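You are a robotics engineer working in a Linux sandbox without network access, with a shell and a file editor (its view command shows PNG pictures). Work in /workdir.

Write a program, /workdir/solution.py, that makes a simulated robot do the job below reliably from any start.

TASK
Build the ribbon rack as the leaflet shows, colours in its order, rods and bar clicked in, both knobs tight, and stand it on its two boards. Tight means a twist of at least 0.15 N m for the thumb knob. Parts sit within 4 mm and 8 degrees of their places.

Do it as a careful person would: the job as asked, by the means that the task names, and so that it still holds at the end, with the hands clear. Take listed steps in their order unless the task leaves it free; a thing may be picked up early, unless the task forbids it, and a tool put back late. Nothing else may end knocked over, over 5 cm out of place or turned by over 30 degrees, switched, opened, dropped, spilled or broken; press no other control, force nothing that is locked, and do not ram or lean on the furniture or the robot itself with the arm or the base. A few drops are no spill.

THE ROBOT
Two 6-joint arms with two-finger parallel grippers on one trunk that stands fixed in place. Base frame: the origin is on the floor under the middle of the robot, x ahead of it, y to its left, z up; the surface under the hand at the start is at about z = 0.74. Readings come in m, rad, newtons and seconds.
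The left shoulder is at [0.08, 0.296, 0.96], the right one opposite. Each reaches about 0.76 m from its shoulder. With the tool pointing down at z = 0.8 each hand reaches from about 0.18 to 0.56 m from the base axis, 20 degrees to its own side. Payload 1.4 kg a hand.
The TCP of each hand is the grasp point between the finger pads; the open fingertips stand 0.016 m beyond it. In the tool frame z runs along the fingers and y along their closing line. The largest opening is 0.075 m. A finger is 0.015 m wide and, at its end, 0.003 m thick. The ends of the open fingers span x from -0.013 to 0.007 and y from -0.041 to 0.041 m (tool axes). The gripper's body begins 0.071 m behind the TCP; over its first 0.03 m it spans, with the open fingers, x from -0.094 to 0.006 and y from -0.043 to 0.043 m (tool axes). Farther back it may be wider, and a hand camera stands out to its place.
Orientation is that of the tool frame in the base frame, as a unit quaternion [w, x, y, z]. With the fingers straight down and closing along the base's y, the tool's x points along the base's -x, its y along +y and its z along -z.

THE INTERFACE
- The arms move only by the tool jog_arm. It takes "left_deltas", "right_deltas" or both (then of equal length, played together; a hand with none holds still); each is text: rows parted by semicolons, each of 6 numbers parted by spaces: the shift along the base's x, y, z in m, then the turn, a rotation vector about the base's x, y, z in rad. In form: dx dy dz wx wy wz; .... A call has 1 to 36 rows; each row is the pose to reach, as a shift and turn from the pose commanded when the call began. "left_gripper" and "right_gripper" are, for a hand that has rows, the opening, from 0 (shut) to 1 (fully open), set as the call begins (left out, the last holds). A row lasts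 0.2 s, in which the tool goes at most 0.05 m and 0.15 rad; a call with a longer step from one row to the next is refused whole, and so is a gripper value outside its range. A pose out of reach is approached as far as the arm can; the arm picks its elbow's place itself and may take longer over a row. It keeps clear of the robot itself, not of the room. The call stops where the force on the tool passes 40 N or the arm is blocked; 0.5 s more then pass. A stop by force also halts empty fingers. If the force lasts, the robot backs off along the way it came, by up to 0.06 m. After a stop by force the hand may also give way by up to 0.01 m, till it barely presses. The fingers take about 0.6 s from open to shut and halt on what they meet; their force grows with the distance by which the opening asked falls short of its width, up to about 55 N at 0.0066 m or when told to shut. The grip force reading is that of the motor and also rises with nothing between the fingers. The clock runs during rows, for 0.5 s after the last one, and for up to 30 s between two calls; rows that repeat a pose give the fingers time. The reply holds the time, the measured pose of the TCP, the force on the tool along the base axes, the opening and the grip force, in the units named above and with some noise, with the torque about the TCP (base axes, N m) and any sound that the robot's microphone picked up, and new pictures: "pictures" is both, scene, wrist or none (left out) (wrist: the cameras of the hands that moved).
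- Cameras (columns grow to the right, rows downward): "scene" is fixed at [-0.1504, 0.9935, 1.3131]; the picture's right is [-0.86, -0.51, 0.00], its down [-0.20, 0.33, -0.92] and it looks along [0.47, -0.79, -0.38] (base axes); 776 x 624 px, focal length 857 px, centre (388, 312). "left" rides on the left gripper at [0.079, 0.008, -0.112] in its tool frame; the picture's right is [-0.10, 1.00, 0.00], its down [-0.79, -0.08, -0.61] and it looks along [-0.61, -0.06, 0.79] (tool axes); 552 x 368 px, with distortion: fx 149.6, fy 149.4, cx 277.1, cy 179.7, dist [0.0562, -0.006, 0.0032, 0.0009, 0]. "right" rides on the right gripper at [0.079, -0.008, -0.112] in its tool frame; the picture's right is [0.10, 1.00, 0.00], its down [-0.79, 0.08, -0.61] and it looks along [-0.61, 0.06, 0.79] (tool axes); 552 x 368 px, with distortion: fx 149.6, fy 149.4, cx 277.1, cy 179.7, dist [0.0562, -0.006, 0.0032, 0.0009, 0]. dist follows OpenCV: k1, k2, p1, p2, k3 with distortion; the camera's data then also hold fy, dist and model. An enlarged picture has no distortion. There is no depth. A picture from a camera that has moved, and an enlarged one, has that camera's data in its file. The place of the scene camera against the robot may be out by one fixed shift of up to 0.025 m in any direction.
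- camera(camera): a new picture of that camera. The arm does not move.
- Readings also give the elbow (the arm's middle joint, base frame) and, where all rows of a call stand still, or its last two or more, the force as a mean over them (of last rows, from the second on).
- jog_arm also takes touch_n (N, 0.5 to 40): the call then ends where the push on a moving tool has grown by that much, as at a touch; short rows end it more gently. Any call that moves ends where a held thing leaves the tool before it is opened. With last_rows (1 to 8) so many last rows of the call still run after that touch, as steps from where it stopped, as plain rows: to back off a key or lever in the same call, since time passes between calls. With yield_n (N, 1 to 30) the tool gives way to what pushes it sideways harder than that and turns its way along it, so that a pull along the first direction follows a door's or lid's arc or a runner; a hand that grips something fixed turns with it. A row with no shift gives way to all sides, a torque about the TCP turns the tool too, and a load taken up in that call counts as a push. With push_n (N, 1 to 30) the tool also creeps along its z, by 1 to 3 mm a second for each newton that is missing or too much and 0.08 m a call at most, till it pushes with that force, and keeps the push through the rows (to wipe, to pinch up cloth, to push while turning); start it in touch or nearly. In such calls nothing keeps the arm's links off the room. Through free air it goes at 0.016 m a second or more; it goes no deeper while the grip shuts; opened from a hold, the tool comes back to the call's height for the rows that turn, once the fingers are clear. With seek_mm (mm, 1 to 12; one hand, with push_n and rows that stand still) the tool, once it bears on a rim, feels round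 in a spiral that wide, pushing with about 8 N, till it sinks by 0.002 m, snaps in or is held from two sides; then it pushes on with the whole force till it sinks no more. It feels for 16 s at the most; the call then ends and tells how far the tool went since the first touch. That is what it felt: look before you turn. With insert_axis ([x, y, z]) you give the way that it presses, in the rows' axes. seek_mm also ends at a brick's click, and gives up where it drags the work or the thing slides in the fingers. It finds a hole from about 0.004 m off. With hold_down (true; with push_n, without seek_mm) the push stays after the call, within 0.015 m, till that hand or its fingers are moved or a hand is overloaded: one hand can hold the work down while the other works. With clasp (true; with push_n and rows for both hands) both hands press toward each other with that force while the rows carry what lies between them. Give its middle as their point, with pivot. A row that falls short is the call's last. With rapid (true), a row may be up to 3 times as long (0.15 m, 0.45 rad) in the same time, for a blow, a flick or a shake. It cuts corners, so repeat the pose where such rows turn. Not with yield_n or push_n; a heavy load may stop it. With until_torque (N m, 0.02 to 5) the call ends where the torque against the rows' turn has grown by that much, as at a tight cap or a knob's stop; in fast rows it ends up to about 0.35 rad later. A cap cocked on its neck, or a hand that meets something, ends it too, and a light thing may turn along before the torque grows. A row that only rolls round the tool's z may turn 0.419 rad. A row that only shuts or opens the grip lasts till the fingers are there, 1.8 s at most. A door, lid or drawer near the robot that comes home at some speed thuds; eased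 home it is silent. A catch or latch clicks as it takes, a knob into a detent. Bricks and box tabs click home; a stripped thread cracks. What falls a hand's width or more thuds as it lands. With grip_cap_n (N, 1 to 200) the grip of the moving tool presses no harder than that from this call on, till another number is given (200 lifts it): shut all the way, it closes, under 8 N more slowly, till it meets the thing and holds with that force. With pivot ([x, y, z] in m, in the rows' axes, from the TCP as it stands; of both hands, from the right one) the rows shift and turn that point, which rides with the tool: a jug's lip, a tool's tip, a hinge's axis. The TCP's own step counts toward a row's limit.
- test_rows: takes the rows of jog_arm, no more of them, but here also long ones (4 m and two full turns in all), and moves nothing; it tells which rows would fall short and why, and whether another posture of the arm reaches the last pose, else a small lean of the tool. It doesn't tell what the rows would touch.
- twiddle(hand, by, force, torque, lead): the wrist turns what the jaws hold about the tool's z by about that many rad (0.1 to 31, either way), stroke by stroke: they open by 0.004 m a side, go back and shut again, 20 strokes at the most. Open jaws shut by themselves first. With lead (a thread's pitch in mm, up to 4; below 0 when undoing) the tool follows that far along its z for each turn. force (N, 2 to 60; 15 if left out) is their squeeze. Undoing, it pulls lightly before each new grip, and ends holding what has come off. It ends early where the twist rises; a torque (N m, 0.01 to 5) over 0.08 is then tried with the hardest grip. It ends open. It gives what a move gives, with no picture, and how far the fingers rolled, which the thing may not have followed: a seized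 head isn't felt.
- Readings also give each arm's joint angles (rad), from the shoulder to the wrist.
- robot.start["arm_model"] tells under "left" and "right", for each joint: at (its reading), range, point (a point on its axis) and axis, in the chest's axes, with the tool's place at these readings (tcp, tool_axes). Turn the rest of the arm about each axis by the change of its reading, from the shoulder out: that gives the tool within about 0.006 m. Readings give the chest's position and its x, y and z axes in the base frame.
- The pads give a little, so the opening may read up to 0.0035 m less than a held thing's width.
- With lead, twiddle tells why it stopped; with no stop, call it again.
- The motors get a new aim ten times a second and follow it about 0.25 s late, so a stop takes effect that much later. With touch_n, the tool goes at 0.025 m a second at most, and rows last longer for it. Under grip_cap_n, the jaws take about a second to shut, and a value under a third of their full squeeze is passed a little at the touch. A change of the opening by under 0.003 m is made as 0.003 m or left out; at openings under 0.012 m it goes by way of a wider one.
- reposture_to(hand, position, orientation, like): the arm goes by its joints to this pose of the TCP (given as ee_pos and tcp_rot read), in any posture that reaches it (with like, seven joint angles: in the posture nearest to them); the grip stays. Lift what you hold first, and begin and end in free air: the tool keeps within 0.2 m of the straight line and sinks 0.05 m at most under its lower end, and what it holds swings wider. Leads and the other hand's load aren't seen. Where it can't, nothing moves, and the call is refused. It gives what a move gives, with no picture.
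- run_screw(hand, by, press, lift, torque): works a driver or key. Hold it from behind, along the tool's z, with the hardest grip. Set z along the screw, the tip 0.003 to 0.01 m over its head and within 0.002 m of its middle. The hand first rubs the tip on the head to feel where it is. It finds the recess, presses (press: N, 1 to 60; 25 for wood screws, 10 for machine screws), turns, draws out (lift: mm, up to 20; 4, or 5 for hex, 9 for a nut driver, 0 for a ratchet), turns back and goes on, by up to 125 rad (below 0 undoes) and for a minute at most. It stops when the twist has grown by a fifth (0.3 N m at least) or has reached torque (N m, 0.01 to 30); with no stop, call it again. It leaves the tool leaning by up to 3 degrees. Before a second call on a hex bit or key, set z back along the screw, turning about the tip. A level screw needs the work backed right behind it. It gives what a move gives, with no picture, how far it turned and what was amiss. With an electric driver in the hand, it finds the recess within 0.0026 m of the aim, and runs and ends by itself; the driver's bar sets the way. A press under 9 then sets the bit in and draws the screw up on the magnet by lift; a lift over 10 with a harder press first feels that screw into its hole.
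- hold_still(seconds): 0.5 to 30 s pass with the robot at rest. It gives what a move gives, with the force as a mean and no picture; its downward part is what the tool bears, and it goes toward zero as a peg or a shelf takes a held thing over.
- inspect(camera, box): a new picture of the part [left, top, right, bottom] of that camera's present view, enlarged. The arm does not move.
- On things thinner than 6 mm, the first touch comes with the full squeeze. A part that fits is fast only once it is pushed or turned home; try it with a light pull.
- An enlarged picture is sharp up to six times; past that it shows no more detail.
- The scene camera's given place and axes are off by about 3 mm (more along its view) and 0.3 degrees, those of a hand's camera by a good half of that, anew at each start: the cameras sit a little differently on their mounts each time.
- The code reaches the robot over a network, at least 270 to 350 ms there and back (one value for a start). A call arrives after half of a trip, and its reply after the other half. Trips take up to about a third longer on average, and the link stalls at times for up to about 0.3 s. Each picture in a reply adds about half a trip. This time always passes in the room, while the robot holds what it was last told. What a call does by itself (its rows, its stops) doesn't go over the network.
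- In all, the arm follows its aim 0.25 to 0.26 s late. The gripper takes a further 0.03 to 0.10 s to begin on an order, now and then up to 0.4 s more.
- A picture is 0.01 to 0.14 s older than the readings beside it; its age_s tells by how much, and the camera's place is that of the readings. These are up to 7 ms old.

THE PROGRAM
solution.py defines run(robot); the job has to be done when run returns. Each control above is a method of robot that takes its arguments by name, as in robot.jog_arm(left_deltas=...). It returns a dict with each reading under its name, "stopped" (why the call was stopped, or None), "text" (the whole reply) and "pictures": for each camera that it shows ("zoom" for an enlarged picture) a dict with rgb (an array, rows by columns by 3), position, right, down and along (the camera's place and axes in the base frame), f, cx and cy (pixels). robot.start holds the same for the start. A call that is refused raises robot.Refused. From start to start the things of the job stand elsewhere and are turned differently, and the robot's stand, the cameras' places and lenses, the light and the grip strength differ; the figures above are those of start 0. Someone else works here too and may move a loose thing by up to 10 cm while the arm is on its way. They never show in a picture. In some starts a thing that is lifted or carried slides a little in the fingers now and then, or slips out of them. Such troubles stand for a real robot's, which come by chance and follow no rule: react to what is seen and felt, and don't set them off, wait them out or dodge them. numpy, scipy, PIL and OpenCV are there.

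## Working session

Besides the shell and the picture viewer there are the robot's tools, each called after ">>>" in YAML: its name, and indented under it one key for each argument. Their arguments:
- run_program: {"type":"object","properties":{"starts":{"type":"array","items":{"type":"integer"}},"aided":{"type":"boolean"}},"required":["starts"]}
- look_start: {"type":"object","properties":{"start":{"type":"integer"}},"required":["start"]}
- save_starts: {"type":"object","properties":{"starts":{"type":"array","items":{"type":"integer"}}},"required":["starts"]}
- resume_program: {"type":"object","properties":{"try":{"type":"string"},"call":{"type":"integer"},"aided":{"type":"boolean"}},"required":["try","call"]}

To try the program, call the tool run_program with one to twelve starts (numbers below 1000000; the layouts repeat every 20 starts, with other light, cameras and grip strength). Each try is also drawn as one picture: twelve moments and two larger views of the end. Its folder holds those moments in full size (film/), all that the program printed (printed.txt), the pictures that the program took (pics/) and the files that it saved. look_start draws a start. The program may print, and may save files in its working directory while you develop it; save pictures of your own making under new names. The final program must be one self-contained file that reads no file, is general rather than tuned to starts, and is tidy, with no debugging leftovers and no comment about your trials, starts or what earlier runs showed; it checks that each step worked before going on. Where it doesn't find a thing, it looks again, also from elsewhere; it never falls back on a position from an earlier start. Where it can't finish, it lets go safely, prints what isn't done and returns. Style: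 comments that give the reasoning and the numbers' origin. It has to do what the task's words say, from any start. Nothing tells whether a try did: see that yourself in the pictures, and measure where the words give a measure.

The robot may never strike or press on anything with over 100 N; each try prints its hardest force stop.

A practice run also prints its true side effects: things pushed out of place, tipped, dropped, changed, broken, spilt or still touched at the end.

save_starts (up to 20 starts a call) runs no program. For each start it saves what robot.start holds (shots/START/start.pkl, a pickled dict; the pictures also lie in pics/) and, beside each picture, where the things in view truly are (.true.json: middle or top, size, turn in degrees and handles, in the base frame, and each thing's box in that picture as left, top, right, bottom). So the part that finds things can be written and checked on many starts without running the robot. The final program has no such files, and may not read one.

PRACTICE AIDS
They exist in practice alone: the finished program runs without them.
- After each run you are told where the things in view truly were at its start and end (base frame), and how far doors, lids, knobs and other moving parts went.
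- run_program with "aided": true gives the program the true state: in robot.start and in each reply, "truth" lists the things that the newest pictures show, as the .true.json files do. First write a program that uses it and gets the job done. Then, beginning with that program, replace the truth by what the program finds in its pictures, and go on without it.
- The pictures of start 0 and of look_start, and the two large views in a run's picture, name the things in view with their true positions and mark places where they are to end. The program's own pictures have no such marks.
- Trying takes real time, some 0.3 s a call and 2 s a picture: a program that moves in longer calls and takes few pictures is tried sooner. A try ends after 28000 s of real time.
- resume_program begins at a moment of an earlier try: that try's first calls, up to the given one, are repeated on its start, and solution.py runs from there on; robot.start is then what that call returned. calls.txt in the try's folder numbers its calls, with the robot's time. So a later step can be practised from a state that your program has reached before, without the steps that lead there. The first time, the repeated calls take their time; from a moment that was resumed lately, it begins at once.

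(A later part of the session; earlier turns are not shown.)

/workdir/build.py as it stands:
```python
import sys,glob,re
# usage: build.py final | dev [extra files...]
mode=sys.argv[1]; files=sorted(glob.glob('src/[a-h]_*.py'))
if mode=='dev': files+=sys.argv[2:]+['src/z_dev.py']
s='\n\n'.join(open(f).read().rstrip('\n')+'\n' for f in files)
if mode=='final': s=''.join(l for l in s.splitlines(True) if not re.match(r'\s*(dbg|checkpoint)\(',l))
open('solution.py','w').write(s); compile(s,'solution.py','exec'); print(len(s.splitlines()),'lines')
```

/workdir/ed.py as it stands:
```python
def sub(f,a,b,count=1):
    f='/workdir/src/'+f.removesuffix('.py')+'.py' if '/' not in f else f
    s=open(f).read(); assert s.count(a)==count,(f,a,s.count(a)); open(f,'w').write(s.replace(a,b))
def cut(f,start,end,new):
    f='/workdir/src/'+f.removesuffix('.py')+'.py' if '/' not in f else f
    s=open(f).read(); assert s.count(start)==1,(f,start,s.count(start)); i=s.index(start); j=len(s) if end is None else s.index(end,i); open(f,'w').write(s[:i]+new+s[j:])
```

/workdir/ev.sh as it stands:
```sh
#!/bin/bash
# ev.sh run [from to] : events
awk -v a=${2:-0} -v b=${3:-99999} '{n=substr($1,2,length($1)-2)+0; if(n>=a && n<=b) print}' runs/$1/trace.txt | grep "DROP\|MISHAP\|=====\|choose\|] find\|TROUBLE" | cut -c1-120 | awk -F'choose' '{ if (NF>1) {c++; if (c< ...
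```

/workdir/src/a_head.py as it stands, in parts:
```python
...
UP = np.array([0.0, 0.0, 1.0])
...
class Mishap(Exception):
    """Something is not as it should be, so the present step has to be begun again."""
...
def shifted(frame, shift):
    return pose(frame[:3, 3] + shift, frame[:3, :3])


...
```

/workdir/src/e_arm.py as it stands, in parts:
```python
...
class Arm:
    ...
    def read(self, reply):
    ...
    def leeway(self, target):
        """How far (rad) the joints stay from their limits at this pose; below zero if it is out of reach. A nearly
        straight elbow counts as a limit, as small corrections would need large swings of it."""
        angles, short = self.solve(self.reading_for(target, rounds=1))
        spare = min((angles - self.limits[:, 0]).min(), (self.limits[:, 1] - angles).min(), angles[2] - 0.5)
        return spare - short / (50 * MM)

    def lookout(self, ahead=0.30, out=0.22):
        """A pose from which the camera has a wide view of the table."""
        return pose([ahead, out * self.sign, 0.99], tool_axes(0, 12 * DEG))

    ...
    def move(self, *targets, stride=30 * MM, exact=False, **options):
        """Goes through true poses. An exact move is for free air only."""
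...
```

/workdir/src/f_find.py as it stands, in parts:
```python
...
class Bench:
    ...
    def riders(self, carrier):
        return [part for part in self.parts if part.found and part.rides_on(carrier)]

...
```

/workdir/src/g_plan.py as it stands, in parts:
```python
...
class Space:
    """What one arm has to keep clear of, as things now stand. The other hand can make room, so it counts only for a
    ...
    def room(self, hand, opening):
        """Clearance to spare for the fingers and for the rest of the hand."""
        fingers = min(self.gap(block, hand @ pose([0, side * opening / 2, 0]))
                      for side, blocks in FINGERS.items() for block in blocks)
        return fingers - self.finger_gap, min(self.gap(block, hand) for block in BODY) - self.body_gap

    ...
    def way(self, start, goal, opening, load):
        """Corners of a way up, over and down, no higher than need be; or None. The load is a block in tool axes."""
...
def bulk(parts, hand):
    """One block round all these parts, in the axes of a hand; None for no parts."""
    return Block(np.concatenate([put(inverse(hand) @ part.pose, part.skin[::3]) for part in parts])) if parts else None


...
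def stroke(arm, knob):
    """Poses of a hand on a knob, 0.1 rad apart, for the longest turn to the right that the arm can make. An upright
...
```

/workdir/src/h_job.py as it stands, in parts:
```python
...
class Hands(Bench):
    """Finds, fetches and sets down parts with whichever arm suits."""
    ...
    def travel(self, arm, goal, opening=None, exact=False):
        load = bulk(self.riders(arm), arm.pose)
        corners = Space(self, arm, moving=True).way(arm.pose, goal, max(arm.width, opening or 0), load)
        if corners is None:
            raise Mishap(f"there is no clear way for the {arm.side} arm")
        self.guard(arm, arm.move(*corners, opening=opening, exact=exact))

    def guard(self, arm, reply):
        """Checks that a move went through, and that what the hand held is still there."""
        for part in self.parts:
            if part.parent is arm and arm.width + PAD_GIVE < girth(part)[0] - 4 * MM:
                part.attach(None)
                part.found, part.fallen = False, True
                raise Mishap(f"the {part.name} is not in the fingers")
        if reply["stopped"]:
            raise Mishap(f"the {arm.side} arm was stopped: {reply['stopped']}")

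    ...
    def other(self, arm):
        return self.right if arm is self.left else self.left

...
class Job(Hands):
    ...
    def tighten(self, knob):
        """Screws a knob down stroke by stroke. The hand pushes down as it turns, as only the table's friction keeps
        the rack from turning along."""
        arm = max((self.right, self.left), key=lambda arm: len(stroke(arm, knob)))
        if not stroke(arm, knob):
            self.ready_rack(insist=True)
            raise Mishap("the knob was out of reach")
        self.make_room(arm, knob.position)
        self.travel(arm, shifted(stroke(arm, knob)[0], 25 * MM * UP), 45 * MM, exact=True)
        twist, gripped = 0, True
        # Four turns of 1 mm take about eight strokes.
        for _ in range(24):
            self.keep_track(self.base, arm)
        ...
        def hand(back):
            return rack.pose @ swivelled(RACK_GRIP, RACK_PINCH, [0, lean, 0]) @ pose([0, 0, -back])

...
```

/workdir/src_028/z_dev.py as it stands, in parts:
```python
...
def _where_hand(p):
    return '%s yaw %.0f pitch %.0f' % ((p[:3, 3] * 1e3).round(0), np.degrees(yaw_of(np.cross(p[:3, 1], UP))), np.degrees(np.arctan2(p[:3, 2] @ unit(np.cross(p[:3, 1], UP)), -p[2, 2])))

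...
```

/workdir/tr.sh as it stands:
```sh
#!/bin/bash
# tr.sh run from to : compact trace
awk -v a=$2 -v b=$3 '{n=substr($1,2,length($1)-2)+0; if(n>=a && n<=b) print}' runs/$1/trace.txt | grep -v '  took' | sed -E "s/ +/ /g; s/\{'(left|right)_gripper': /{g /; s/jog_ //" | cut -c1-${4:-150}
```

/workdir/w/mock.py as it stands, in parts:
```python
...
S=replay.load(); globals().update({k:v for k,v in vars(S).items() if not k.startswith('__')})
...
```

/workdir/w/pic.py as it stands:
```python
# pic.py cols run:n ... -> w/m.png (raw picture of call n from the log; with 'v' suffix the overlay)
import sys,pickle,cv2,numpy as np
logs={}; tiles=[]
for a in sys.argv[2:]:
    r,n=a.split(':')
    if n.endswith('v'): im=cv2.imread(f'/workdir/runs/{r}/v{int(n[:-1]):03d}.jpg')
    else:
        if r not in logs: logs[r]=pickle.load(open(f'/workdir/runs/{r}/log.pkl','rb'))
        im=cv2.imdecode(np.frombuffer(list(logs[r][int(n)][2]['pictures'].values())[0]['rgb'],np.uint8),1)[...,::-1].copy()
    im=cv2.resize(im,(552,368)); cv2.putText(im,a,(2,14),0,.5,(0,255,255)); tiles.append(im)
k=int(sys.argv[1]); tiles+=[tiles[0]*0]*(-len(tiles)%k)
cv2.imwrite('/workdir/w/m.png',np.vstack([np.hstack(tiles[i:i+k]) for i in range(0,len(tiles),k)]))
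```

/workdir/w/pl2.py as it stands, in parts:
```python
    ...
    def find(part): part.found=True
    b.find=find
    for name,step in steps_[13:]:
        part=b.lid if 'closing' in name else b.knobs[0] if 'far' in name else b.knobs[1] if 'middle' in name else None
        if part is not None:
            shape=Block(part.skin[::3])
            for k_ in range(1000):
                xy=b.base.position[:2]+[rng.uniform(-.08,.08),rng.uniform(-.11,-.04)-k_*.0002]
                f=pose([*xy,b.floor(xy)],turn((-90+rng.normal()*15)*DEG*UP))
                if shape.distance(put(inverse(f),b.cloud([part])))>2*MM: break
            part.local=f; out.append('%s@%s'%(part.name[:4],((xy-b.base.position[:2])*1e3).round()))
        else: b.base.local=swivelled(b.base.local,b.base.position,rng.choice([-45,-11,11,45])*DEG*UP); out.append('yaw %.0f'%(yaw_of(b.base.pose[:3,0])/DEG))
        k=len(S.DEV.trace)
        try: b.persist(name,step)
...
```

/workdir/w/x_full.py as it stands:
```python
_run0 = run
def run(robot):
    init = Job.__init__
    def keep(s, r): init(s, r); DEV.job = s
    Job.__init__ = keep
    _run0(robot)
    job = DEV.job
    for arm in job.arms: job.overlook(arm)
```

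```bash
cd /workdir/w && (timeout 560 python -u pl2.py q 0 2 3 5 6 9 10 12 1 4 > a.txt 2>&1 & timeout 560 python -u pl2.py q 11 13 14 16 17 19 18 > b.txt 2>&1; wait); cat a.txt b.txt | uniq -c | cut -c1-230
```

```text
      2 While putting on the closing board: there is no room for the hand at the closing board.
      1 0 14s clos@[  70. -130.] ok2 rack [320. -10.] knob@[ 73. -60.] ok0 rack [320. -10.] knob@[ 45. -48.] ok0 rack [326.  25.] yaw -135 ok0 rack [320.  70.]
      1 2 22s clos@[ 25. -71.] ok0 rack [338.  50.] knob@[-11. -63.] ok0 rack [388.  50.] knob@[-17. -97.] ok0 rack [338.  25.] yaw -79 ok0 rack [320.  70.]
      1 3 6s clos@[ 73. -91.] ok0 rack [320.   5.] knob@[ 31. -90.] ok0 rack [320.   5.] knob@[ 76. -89.] ok0 rack [320.   5.] yaw -135 ok0 rack [320.  97.]
      1 5 15s clos@[ -34. -106.] ok0 rack [319. 100.] knob@[ -15. -107.] ok0 rack [344. -75.] knob@[ 80. -64.] ok0 rack [320. -18.] yaw -101 ok0 rack [320.  10.]
      8 While screwing a knob onto the far rod: there is no clear way for the right arm.
      1 6 11s clos@[ 59. -71.] ok0 rack [340.  50.] knob@[  4. -96.] FAIL screwing a knob onto the far rod: screwing a knob onto the far rod failed again and again
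      1 9 10s clos@[ 47. -99.] ok0 rack [321.  25.] knob@[-44. -84.] ok0 rack [321.   0.] knob@[  45. -104.] ok0 rack [321.   0.] yaw -79 ok0 rack [320.  68.]
      1 10 16s clos@[-56. -74.] ok0 rack [332. 125.] knob@[  69. -100.] ok0 rack [332. -75.] knob@[ 57. -89.] ok0 rack [320. -10.] yaw -135 ok0 rack [320.  47.]
      1 12 6s clos@[-51. -86.] ok0 rack [315.   0.] knob@[  27. -102.] ok0 rack [315.   0.] knob@[  57. -110.] ok0 rack [315.   0.] yaw -101 ok0 rack [320.  46.]
      1 1 10s clos@[ 72. -88.] ok0 rack [320. -13.] knob@[ 52. -81.] ok0 rack [320. -13.] knob@[-76. -57.] ok0 rack [ 339. -125.] yaw -45 ok0 rack [320.  15.]
      1 4 5s clos@[  19. -111.] ok0 rack [320. -10.] knob@[  14. -104.] ok0 rack [320. -10.] knob@[ 31. -87.] ok0 rack [320. -10.] yaw -135 ok0 rack [320.  81.]
      1 11 13s clos@[ -75. -100.] ok0 rack [330. 100.] knob@[ -69. -101.] ok0 rack [330. -75.] knob@[ 20. -84.] ok0 rack [320. -18.] yaw -101 ok0 rack [320.  10.]
      8 While screwing a knob onto the far rod: there is no clear way for the right arm.
      1 13 12s clos@[ 78. -91.] ok0 rack [316.  25.] knob@[-67. -79.] FAIL screwing a knob onto the far rod: screwing a knob onto the far rod failed again and again
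      8 While screwing a knob onto the far rod: there is no clear way for the right arm.
      1 14 11s clos@[  1. -95.] ok0 rack [334.  25.] knob@[ 75. -89.] FAIL screwing a knob onto the far rod: screwing a knob onto the far rod failed again and again
      1 16 15s clos@[  43. -131.] ok0 rack [320. -10.] knob@[ 40. -78.] ok0 rack [330.  25.] knob@[  4. -53.] ok0 rack [330.  50.] yaw -45 ok0 rack [320.  70.]
      1 17 10s clos@[ 55. -99.] ok0 rack [320. -10.] knob@[-21. -95.] ok0 rack [320. -10.] knob@[ 18. -58.] ok0 rack [328.  25.] yaw -79 ok0 rack [320.  70.]
      8 While putting on the closing board: there is no room for the hand at the closing board.
      1 19 9s clos@[ 73. -86.] FAIL putting on the closing board: putting on the closing board failed again and again
      1 18 15s clos@[-60. -89.] ok0 rack [341.  50.] knob@[ 65. -48.] ok0 rack [341. -75.] knob@[-76. -58.] ok0 rack [320. -10.] yaw -45 ok0 rack [320.  70.]
```

```bash
cd /workdir/w && python - <<'EOF'
s=open('pl2.py').read()
s=s.replace("    b.find=find\n","""    b.find=find
    def travel(arm,goal,opening=None,exact=False):
        try: Hands.travel(b,arm,goal,opening,exact)
        except Mishap:
            if b.attempt==0:
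                sp=Space(b,arm,moving=True); op=max(arm.width,opening or 0)
                print('NOWAY',arm.side,S._where_hand(arm.pose),'->',S._where_hand(goal),'other',S._where_hand(b.other(arm).pose),[p.name for p in b.riders(arm)])
                for nm,h in (('start',arm.pose),('goal',goal)):
                    print(nm,*['%.0f/%.0f/%.2f'%(*np.array(sp.room(g,op))*1e3,arm.leeway(g)) for g in [shifted(h,z*UP) for z in np.arange(0,.2,.02)]])
            raise
    b.travel=travel
""")
open('pl2.py','w').write(s)
EOF
(timeout 560 python -u pl2.py q 6 13 > a.txt 2>&1 & timeout 560 python -u pl2.py q 14 > b.txt 2>&1; wait); cat a.txt b.txt | uniq -c | cut -c1-230
```

```text
      1 NOWAY right [365.  28. 905.] yaw -60 pitch -15 -> [367.  27. 910.] yaw 150 pitch 6 other [315. 305. 910.] yaw -90 pitch 30 []
      1 start 8/68/0.38 25/74/0.33 116/80/0.25 122/86/0.17 128/92/0.09 134/98/-0.01 140/104/-0.12 146/110/-0.27 152/116/-0.59 158/122/-0.87
      1 goal 13/99/0.21 129/105/0.13 141/111/0.04 151/117/-0.05 163/123/-0.17 167/129/-0.41 176/135/-0.68 184/141/-0.96 195/147/-1.24 215/153/-1.52
      8 While screwing a knob onto the far rod: there is no clear way for the right arm.
      1 6 11s clos@[ 59. -71.] ok0 rack [340.  50.] knob@[  4. -96.] FAIL screwing a knob onto the far rod: screwing a knob onto the far rod failed again and again
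      1 NOWAY right [366.  28. 905.] yaw -60 pitch -15 -> [369.  27. 910.] yaw 150 pitch 6 other [316. 305. 910.] yaw -90 pitch 30 []
      1 start 8/115/0.38 25/121/0.32 161/127/0.25 164/133/0.17 169/139/0.08 174/145/-0.02 176/151/-0.13 177/157/-0.29 189/163/-0.61 205/169/-0.90
      1 goal 13/112/0.21 131/130/0.13 141/149/0.04 151/164/-0.06 163/170/-0.18 168/176/-0.44 176/182/-0.70 185/188/-0.98 195/194/-1.26 215/200/-1.54
      8 While screwing a knob onto the far rod: there is no clear way for the right arm.
      1 13 10s clos@[ 78. -91.] ok0 rack [316.  25.] knob@[-67. -79.] FAIL screwing a knob onto the far rod: screwing a knob onto the far rod failed again and again
      1 NOWAY right [384.  28. 905.] yaw -60 pitch -15 -> [386.  27. 910.] yaw 148 pitch 6 other [334. 305. 910.] yaw -90 pitch 30 []
      1 start 8/67/0.35 25/73/0.27 114/79/0.19 120/85/0.11 126/91/0.02 132/97/-0.10 138/103/-0.25 144/109/-0.57 150/115/-0.84 156/121/-1.11
      1 goal 13/98/0.16 139/104/0.08 149/110/-0.02 161/116/-0.14 171/122/-0.38 183/128/-0.63 187/134/-0.89 195/140/-1.15 203/146/-1.43 213/152/-1.71
      8 While screwing a knob onto the far rod: there is no clear way for the right arm.
      1 14 11s clos@[  1. -95.] ok0 rack [334.  25.] knob@[ 75. -89.] FAIL screwing a knob onto the far rod: screwing a knob onto the far rod failed again and again
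```

```bash
cd /workdir && grep -h -A3 "] stroke" runs/02[48]*/trace.txt | grep "~" | awk '{print $4}' | sort | uniq -c; cat > w/e2.py <<'EOF'
import sys; sys.path.insert(0,'/workdir')
from ed import *
cut('h_job','''        load = bulk(self.riders(arm), arm.pose)''','''    def guard(''','''        way = partial(Space(self, arm, moving=True).way, opening=max(arm.width, opening or 0),
                      load=bulk(self.riders(arm), arm.pose))
        for stops in ([arm.pose, goal], [arm.pose, arm.lookout(), goal]):
            legs = [way(start, end) for start, end in zip(stops, stops[1:])]
            if None not in legs:
                return self.guard(arm, arm.move(*sum(legs, ()), opening=opening, exact=exact))
        raise Mishap(f"there is no clear way for the {arm.side} arm")

''')
sub('h_job','''        arm = max((self.right, self.left), key=lambda arm: len(stroke(arm, knob)))
''','''        # The arm with the longer stroke does it, or else the one whose hand is more upright.
        arm = min((self.right, self.left), key=lambda arm: round(sum(hand[2, 2] for hand in stroke(arm, knob)), 2))
''')
EOF
python w/e2.py && python build.py dev && cd w && (timeout 560 python -u pl2.py q 6 13 20 > a.txt 2>&1 & timeout 560 python -u pl2.py q 14 > b.txt 2>&1; wait); cat a.txt b.txt | uniq -c | cut -c1-230 | grep -v "^ *1   "; cd ..; python build.py dev w/x_rdrop.py
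```

```text
    870 r
2073 lines
      1 6 19s clos@[ 59. -71.] ok0 rack [340.  50.] knob@[  4. -96.] ok0 rack [315.  25.] knob@[-30. -55.] ok0 rack [340.  50.] yaw -135 ok0 rack [320.  70.]
      1 13 18s clos@[ 78. -91.] ok0 rack [316.  25.] knob@[-67. -79.] ok0 rack [316.  25.] knob@[-15. -74.] ok0 rack [341.  25.] yaw -101 ok0 rack [320.  67.]
      1 Traceback (most recent call last):
      1 FileNotFoundError: [Errno 2] No such file or directory: '/workdir/shots/20/start.pkl'
      1 14 18s clos@[  1. -95.] ok0 rack [334.  25.] knob@[ 75. -89.] ok0 rack [334.  25.] knob@[ 63. -71.] ok0 rack [334.  50.] yaw -101 ok0 rack [320.  70.]
2110 lines
```

>>> resume_program:
  try: "028_start30"
  call: 557
  aided: true

```text
start 30: the program ran to its end; ended at 2453 s after 337 calls; force stops 0; side effects: none; picture: runs/031_start30/film.png
truly, at the start (base frame, m): rack end board middle [0.296, -0.036, 0.747], turned -49.0 degrees; closing board middle [0.308, -0.187, 0.751], turned -90.0 degrees; ribbon roll middle [0.314, 0.119, 0.753], turned -87.0 degrees; ribbon roll middle [0.474, 0.21, 0.755], turned -87.0 degrees; ribbon roll middle [0.228, 0.199, 0.756], turned -87.0 degrees; ribbon roll middle [0.396, 0.123, 0.757], turned -87.0 degrees; ribbon roll middle [0.31, 0.203, 0.757], turned -87.0 degrees; ribbon roll middle [0.232, 0.115, 0.756], turned -87.0 degrees; ribbon roll middle [0.392, 0.207, 0.755], turned -87.0 degrees; ribbon roll middle [0.478, 0.126, 0.753], turned -87.0 degrees; reel rod middle [0.454, -0.225, 0.81], turned -90.0 degrees; thumb knob middle [0.238, -0.28, 0.751], turned -61.0 degrees; reel rod middle [0.454, -0.28, 0.81], turned -90.0 degrees; thumb knob middle [0.36, -0.405, 0.747], turned -65.0 degrees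; guide bar middle [0.454, -0.17, 0.804], turned -90.0 degrees; reel tray middle [0.353, 0.163, 0.745], turned -87.0 degrees
truly, at the end (base frame, m): rack end board middle [0.325, 0.041, 0.769], turned 88.0 degrees; closing board middle [0.324, -0.065, 0.769], turned 158.0 degrees; ribbon roll middle [0.309, 0.025, 0.771], turned 0.0 degrees; ribbon roll middle [0.308, 0.005, 0.771], turned 180.0 degrees; ribbon roll middle [0.309, -0.018, 0.771], turned -179.0 degrees; ribbon roll middle [0.309, -0.043, 0.771], turned 0.0 degrees; ribbon roll middle [0.375, 0.021, 0.771], turned 180.0 degrees; ribbon roll middle [0.375, -0.004, 0.771], turned 0.0 degrees; ribbon roll middle [0.375, -0.027, 0.771], turned 180.0 degrees; ribbon roll middle [0.375, -0.047, 0.771], turned 180.0 degrees; reel rod middle [0.309, -0.018, 0.772], turned 0.0 degrees; thumb knob middle [0.309, -0.079, 0.772], turned 180.0 degrees; reel rod middle [0.375, -0.018, 0.772], turned 0.0 degrees; thumb knob middle [0.375, -0.079, 0.772], turned 0.0 degrees; guide bar middle [0.257, -0.012, 0.772], turned 0.0 degrees; rod tray middle [0.342, -0.225, 0.749], turned -90.0 degrees
drop closing board [292. -70. 862.]
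While putting on the closing board: the closing board is not in the fingers.
calls 894 pics 113 cpu 94
```

```bash
cd /workdir; ./ev.sh 031_start30; echo '{"ck":"028_start30/ck557_putting_on_the_closing_board.pkl","drops":{"closing board":[0.8]},"until":"knob"}' > w/rdrop.json
```

```text
[557] ===== putting_on_the_closing_board t 0 cpu 0
[557] choose closing board 6.75 right [ 303. -190.  765.] yaw 0 pitch 10
[567] DROP closing board [292.  -70.1 861.7] yaw -89.5 tilt 0.8
[570] MISHAP the closing board is not in the fingers
[570] find closing board
[589] choose closing board none 0
[589] choose closing board 6.21 left [286. -76. 761.] yaw -1 pitch -0
  ... 12 chooses, last [604] choose closing board 6.23 left [304. -76. 762.] yaw -1 pitch 10
[631] ===== screwing_a_knob_onto_the_far_rod t 1690 cpu 69
[631] choose teal board 4.83 left [311. 134. 884.] yaw -89 pitch 10
[648] choose knob 6.61 right [ 353. -404.  765.] yaw -15 pitch 12
[757] ===== screwing_a_knob_onto_the_middle_rod t 2069 cpu 80
[757] choose knob 5.92 right [ 235. -283.  768.] yaw 0 pitch -15
[862] ===== standing_the_rack_up t 2370 cpu 91
[888] ===== end t 2431 cpu 94
```

>>> resume_program:
  try: "028_start30"
  call: 557
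  aided: true

```text
start 30: the program ran to its end; ended at 1713 s after 58 calls; force stops 0; side effects: none; picture: runs/032_start30/film.png
truly, at the start (base frame, m): rack end board middle [0.296, -0.036, 0.747], turned -49.0 degrees; closing board middle [0.308, -0.187, 0.751], turned -90.0 degrees; ribbon roll middle [0.314, 0.119, 0.753], turned -87.0 degrees; ribbon roll middle [0.474, 0.21, 0.755], turned -87.0 degrees; ribbon roll middle [0.228, 0.199, 0.756], turned -87.0 degrees; ribbon roll middle [0.396, 0.123, 0.757], turned -87.0 degrees; ribbon roll middle [0.31, 0.203, 0.757], turned -87.0 degrees; ribbon roll middle [0.232, 0.115, 0.756], turned -87.0 degrees; ribbon roll middle [0.392, 0.207, 0.755], turned -87.0 degrees; ribbon roll middle [0.478, 0.126, 0.753], turned -87.0 degrees; reel rod middle [0.454, -0.225, 0.81], turned -90.0 degrees; thumb knob middle [0.238, -0.28, 0.751], turned -61.0 degrees; reel rod middle [0.454, -0.28, 0.81], turned -90.0 degrees; thumb knob middle [0.36, -0.405, 0.747], turned -65.0 degrees; guide bar middle [0.454, -0.17, 0.804], turned -90.0 degrees; reel tray middle [0.353, 0.163, 0.745], turned -87.0 degrees
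truly, at the end (base frame, m): rack end board middle [0.321, -0.01, 0.747], turned -90.0 degrees; closing board middle [0.289, -0.088, 0.747], turned 76.0 degrees; ribbon roll middle [0.306, -0.007, 0.763], turned -54.0 degrees; ribbon roll middle [0.305, -0.007, 0.783], turned 178.0 degrees; ribbon roll middle [0.305, -0.007, 0.806], turned 97.0 degrees; ribbon roll middle [0.305, -0.007, 0.831], turned 41.0 degrees; ribbon roll middle [0.371, -0.007, 0.767], turned -177.0 degrees; ribbon roll middle [0.371, -0.007, 0.792], turned -19.0 degrees; ribbon roll middle [0.371, -0.007, 0.815], turned -139.0 degrees; ribbon roll middle [0.372, -0.007, 0.835], turned -141.0 degrees; reel rod middle [0.305, -0.007, 0.807], turned -30.0 degrees; thumb knob middle [0.237, -0.28, 0.751], turned -61.0 degrees; reel rod middle [0.371, -0.007, 0.807], turned 0.0 degrees; thumb knob middle [0.36, -0.405, 0.747], turned -65.0 degrees; guide bar middle [0.253, -0.007, 0.8], turned -3.0 degrees; rod tray middle [0.342, -0.225, 0.749], turned -90.0 degrees
drop closing board [289. -45. 884.]
While putting on the closing board: the closing board is not in the fingers.
TROUBLE the closing board is nowhere to be seen
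calls 615 pics 35 cpu 128
```

```bash
cd /workdir; ls runs/032_start30/film | tail -3; ./tr.sh 032_start30 570 616 130 | grep -v "q 0.[0-5]" | head -30; python w/pic.py 2 032_start30:573v 032_start30:578v 2>&1 | tail -1; ls runs/032_start30/v*.jpg | tr '\n' ' '
```

```text
09_1636s.png
10_1713s.png
11_1713s.png
[570] ~ r 1r [0. 0. 0.] 0.0° {g 0.0} -> [289.4 -37.7 967.2] F [-0. 1. 0.] w 0.0 t1511 
[570] MISHAP the closing board is not in the fingers
[570] find closing board
[571] ~ l 16r [ 23.3 -223.7 20.2] 2.2° {g 1.0} -> [306.1 220.6 992.2] F [ 0. -0. 0.] w 75.0 t1515 
[576] ~ r 12r [95. -7.2 23.9] 2.3° {g 1.0} -> [383.6 -44.7 991.9] F [-1. -0. -1.] w 75.0 t1538 
[582] ~ r 22r [-101.9 -393.1 -20.6] 1.8° {g 1.0} -> [ 282. -437.7 970.5] F [-0. 1. -0.] w 75.0 t1566 
[583] ~ l 16r [ 79.3 -173.1 1.9] 1.0° {g 1.0} -> [384.9 48. 994.5] F [-1. -0. 0.] w 75.0 t1570 
[586] match closing board q 0.68 n 159 s 2.5 mm [-29.6 -4.9 1.6] deg [12. 3.8 6.6] f 360
[587] ~ r 12r [-18.8 81.4 19.7] 0.5° {g 1.0} -> [ 264.1 -356.6 990. ] F [ 0. -0. 1.] w 75.0 t1591 
[589] match closing board q 0.65 n 340 s 2.5 mm [-10.5 -0.2 -21.3] deg [ 1.5 -10.8 -4.4] f 412
[589] match closing board q 0.66 n 339 s 3.1 mm [ 12.7 19.8 -16.9] deg [ 7.1 -10.6 -5.8] f 412
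[589] match closing board q 0.64 n 336 s 2.5 mm [11.2 -1.8 -9.9] deg [10. 1.2 0.4] f 412
[589] match closing board q 0.61 n 351 s 0.6 mm [16.8 -6.2 0.1] deg [-0.1 -0. -3.6] f 412
[592] ~ l 20r [-121.1 316.2 -2.4] 2.5° {g 1.0} -> [265.3 364.1 991.1] F [ 0. -0. -0.] w 75.0 t1613 
[595] match closing board q 0.60 n 145 s 1.6 mm [14.6 4.6 -3.4] deg [-4.6 6.1 5.1] f 380
[596] ~ r 20r [ -0.6 313.1 1. ] 1.7° {g 1.0} -> [263.1 -43.2 991.4] F [-0. 0. -0.] w 75.0 t1632 
[598] match closing board q 0.66 n 181 s 2.5 mm [ 11. -16.8 -5.1] deg [11.2 -3.2 -3.8] f 379
[598] match closing board q 0.61 n 236 s 0.7 mm [-16.2 -6. -1.8] deg [ 1.5 0.9 -3. ] f 379
[600] ~ r 22r [ 19.4 -394.5 -20.6] 2.1° {g 1.0} -> [ 281.1 -435.6 970.5] F [-1. 0. -1.] w 75.0 t1650 
[601] ~ l 20r [ 1.3 -316.6 2.9] 3.0° {g 1.0} -> [265.8 47.8 994. ] F [0. 1. 0.] w 75.0 t1654 
[605] ~ r 16r [ 21. 223.2 19.5] 1.3° {g 1.0} -> [ 303.7 -213.8 989.6] F [-1. -0. 0.] w 75.0 t1671 
[607] match closing board q 0.60 n 155 s 5.2 mm [ -3.4 10.9 -15.2] deg [34. 1.9 0.1] f 352
[607] match closing board q 0.63 n 306 s 0.4 mm [2.8 1.9 0.5] deg [-0.1 -0.1 -3.7] f 352
[607] match closing board q 0.65 n 308 s 0.4 mm [-3.9 1.3 0.5] deg [-0.1 -0.1 -3.7] f 352
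[607] match closing board q 0.64 n 302 s 2.1 mm [ 13.1 -12.5 -10. ] deg [-7. 6.9 -5.7] f 352
[609] TROUBLE the closing board is nowhere to be seen
[609] ===== end t 1671 cpu 127
[610] ~ l 22r [ 17.4 397. -22.8] 3.5° {g 1.0} -> [283.8 444. 972.7] F [ 1. 0. -1.] w 75.0 t1699 
[611] ~ r 16r [ -21. -223.2 -19.5] 1.3° {g 1.0} -> [ 281. -436.7 970.6] F [-0. -1. 1.] w 75.0 t1703 
[612] ~ l 16r [ 23.1 -223.6 20.4] 2.2° {g 1.0} -> [305.3 220.1 992.1] F [-0. 0. 0.] w 75.0 t1708 
runs/032_start30/v560.jpg runs/032_start30/v563.jpg runs/032_start30/v566.jpg runs/032_start30/v573.jpg runs/032_start30/v574.jpg runs/032_start30/v575.jpg runs/032_start30/v578.jpg runs/032_start30/v579.jpg runs/032_start30/v580.jpg runs/032_start30/v581.jpg runs/032_start30/v585.jpg runs/032_start30/v586.jpg runs/032_start30/v589.jpg runs/032_start30/v590.jpg runs/032_start30/v591.jpg runs/032_start30/v594.jpg runs/032_start30/v595.jpg runs/032_start30/v598.jpg runs/032_start30/v599.jpg runs/032_start30/v603.jpg runs/032_start30/v604.jpg runs/032_start30/v607.jpg runs/032_start30/v608.jpg runs/032_start30/v609.jpg 
```

View /workdir/runs/032_start30/v589.jpg

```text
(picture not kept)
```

```bash
cd /workdir && python build.py dev w/x_full.py
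```

```text
2083 lines
```

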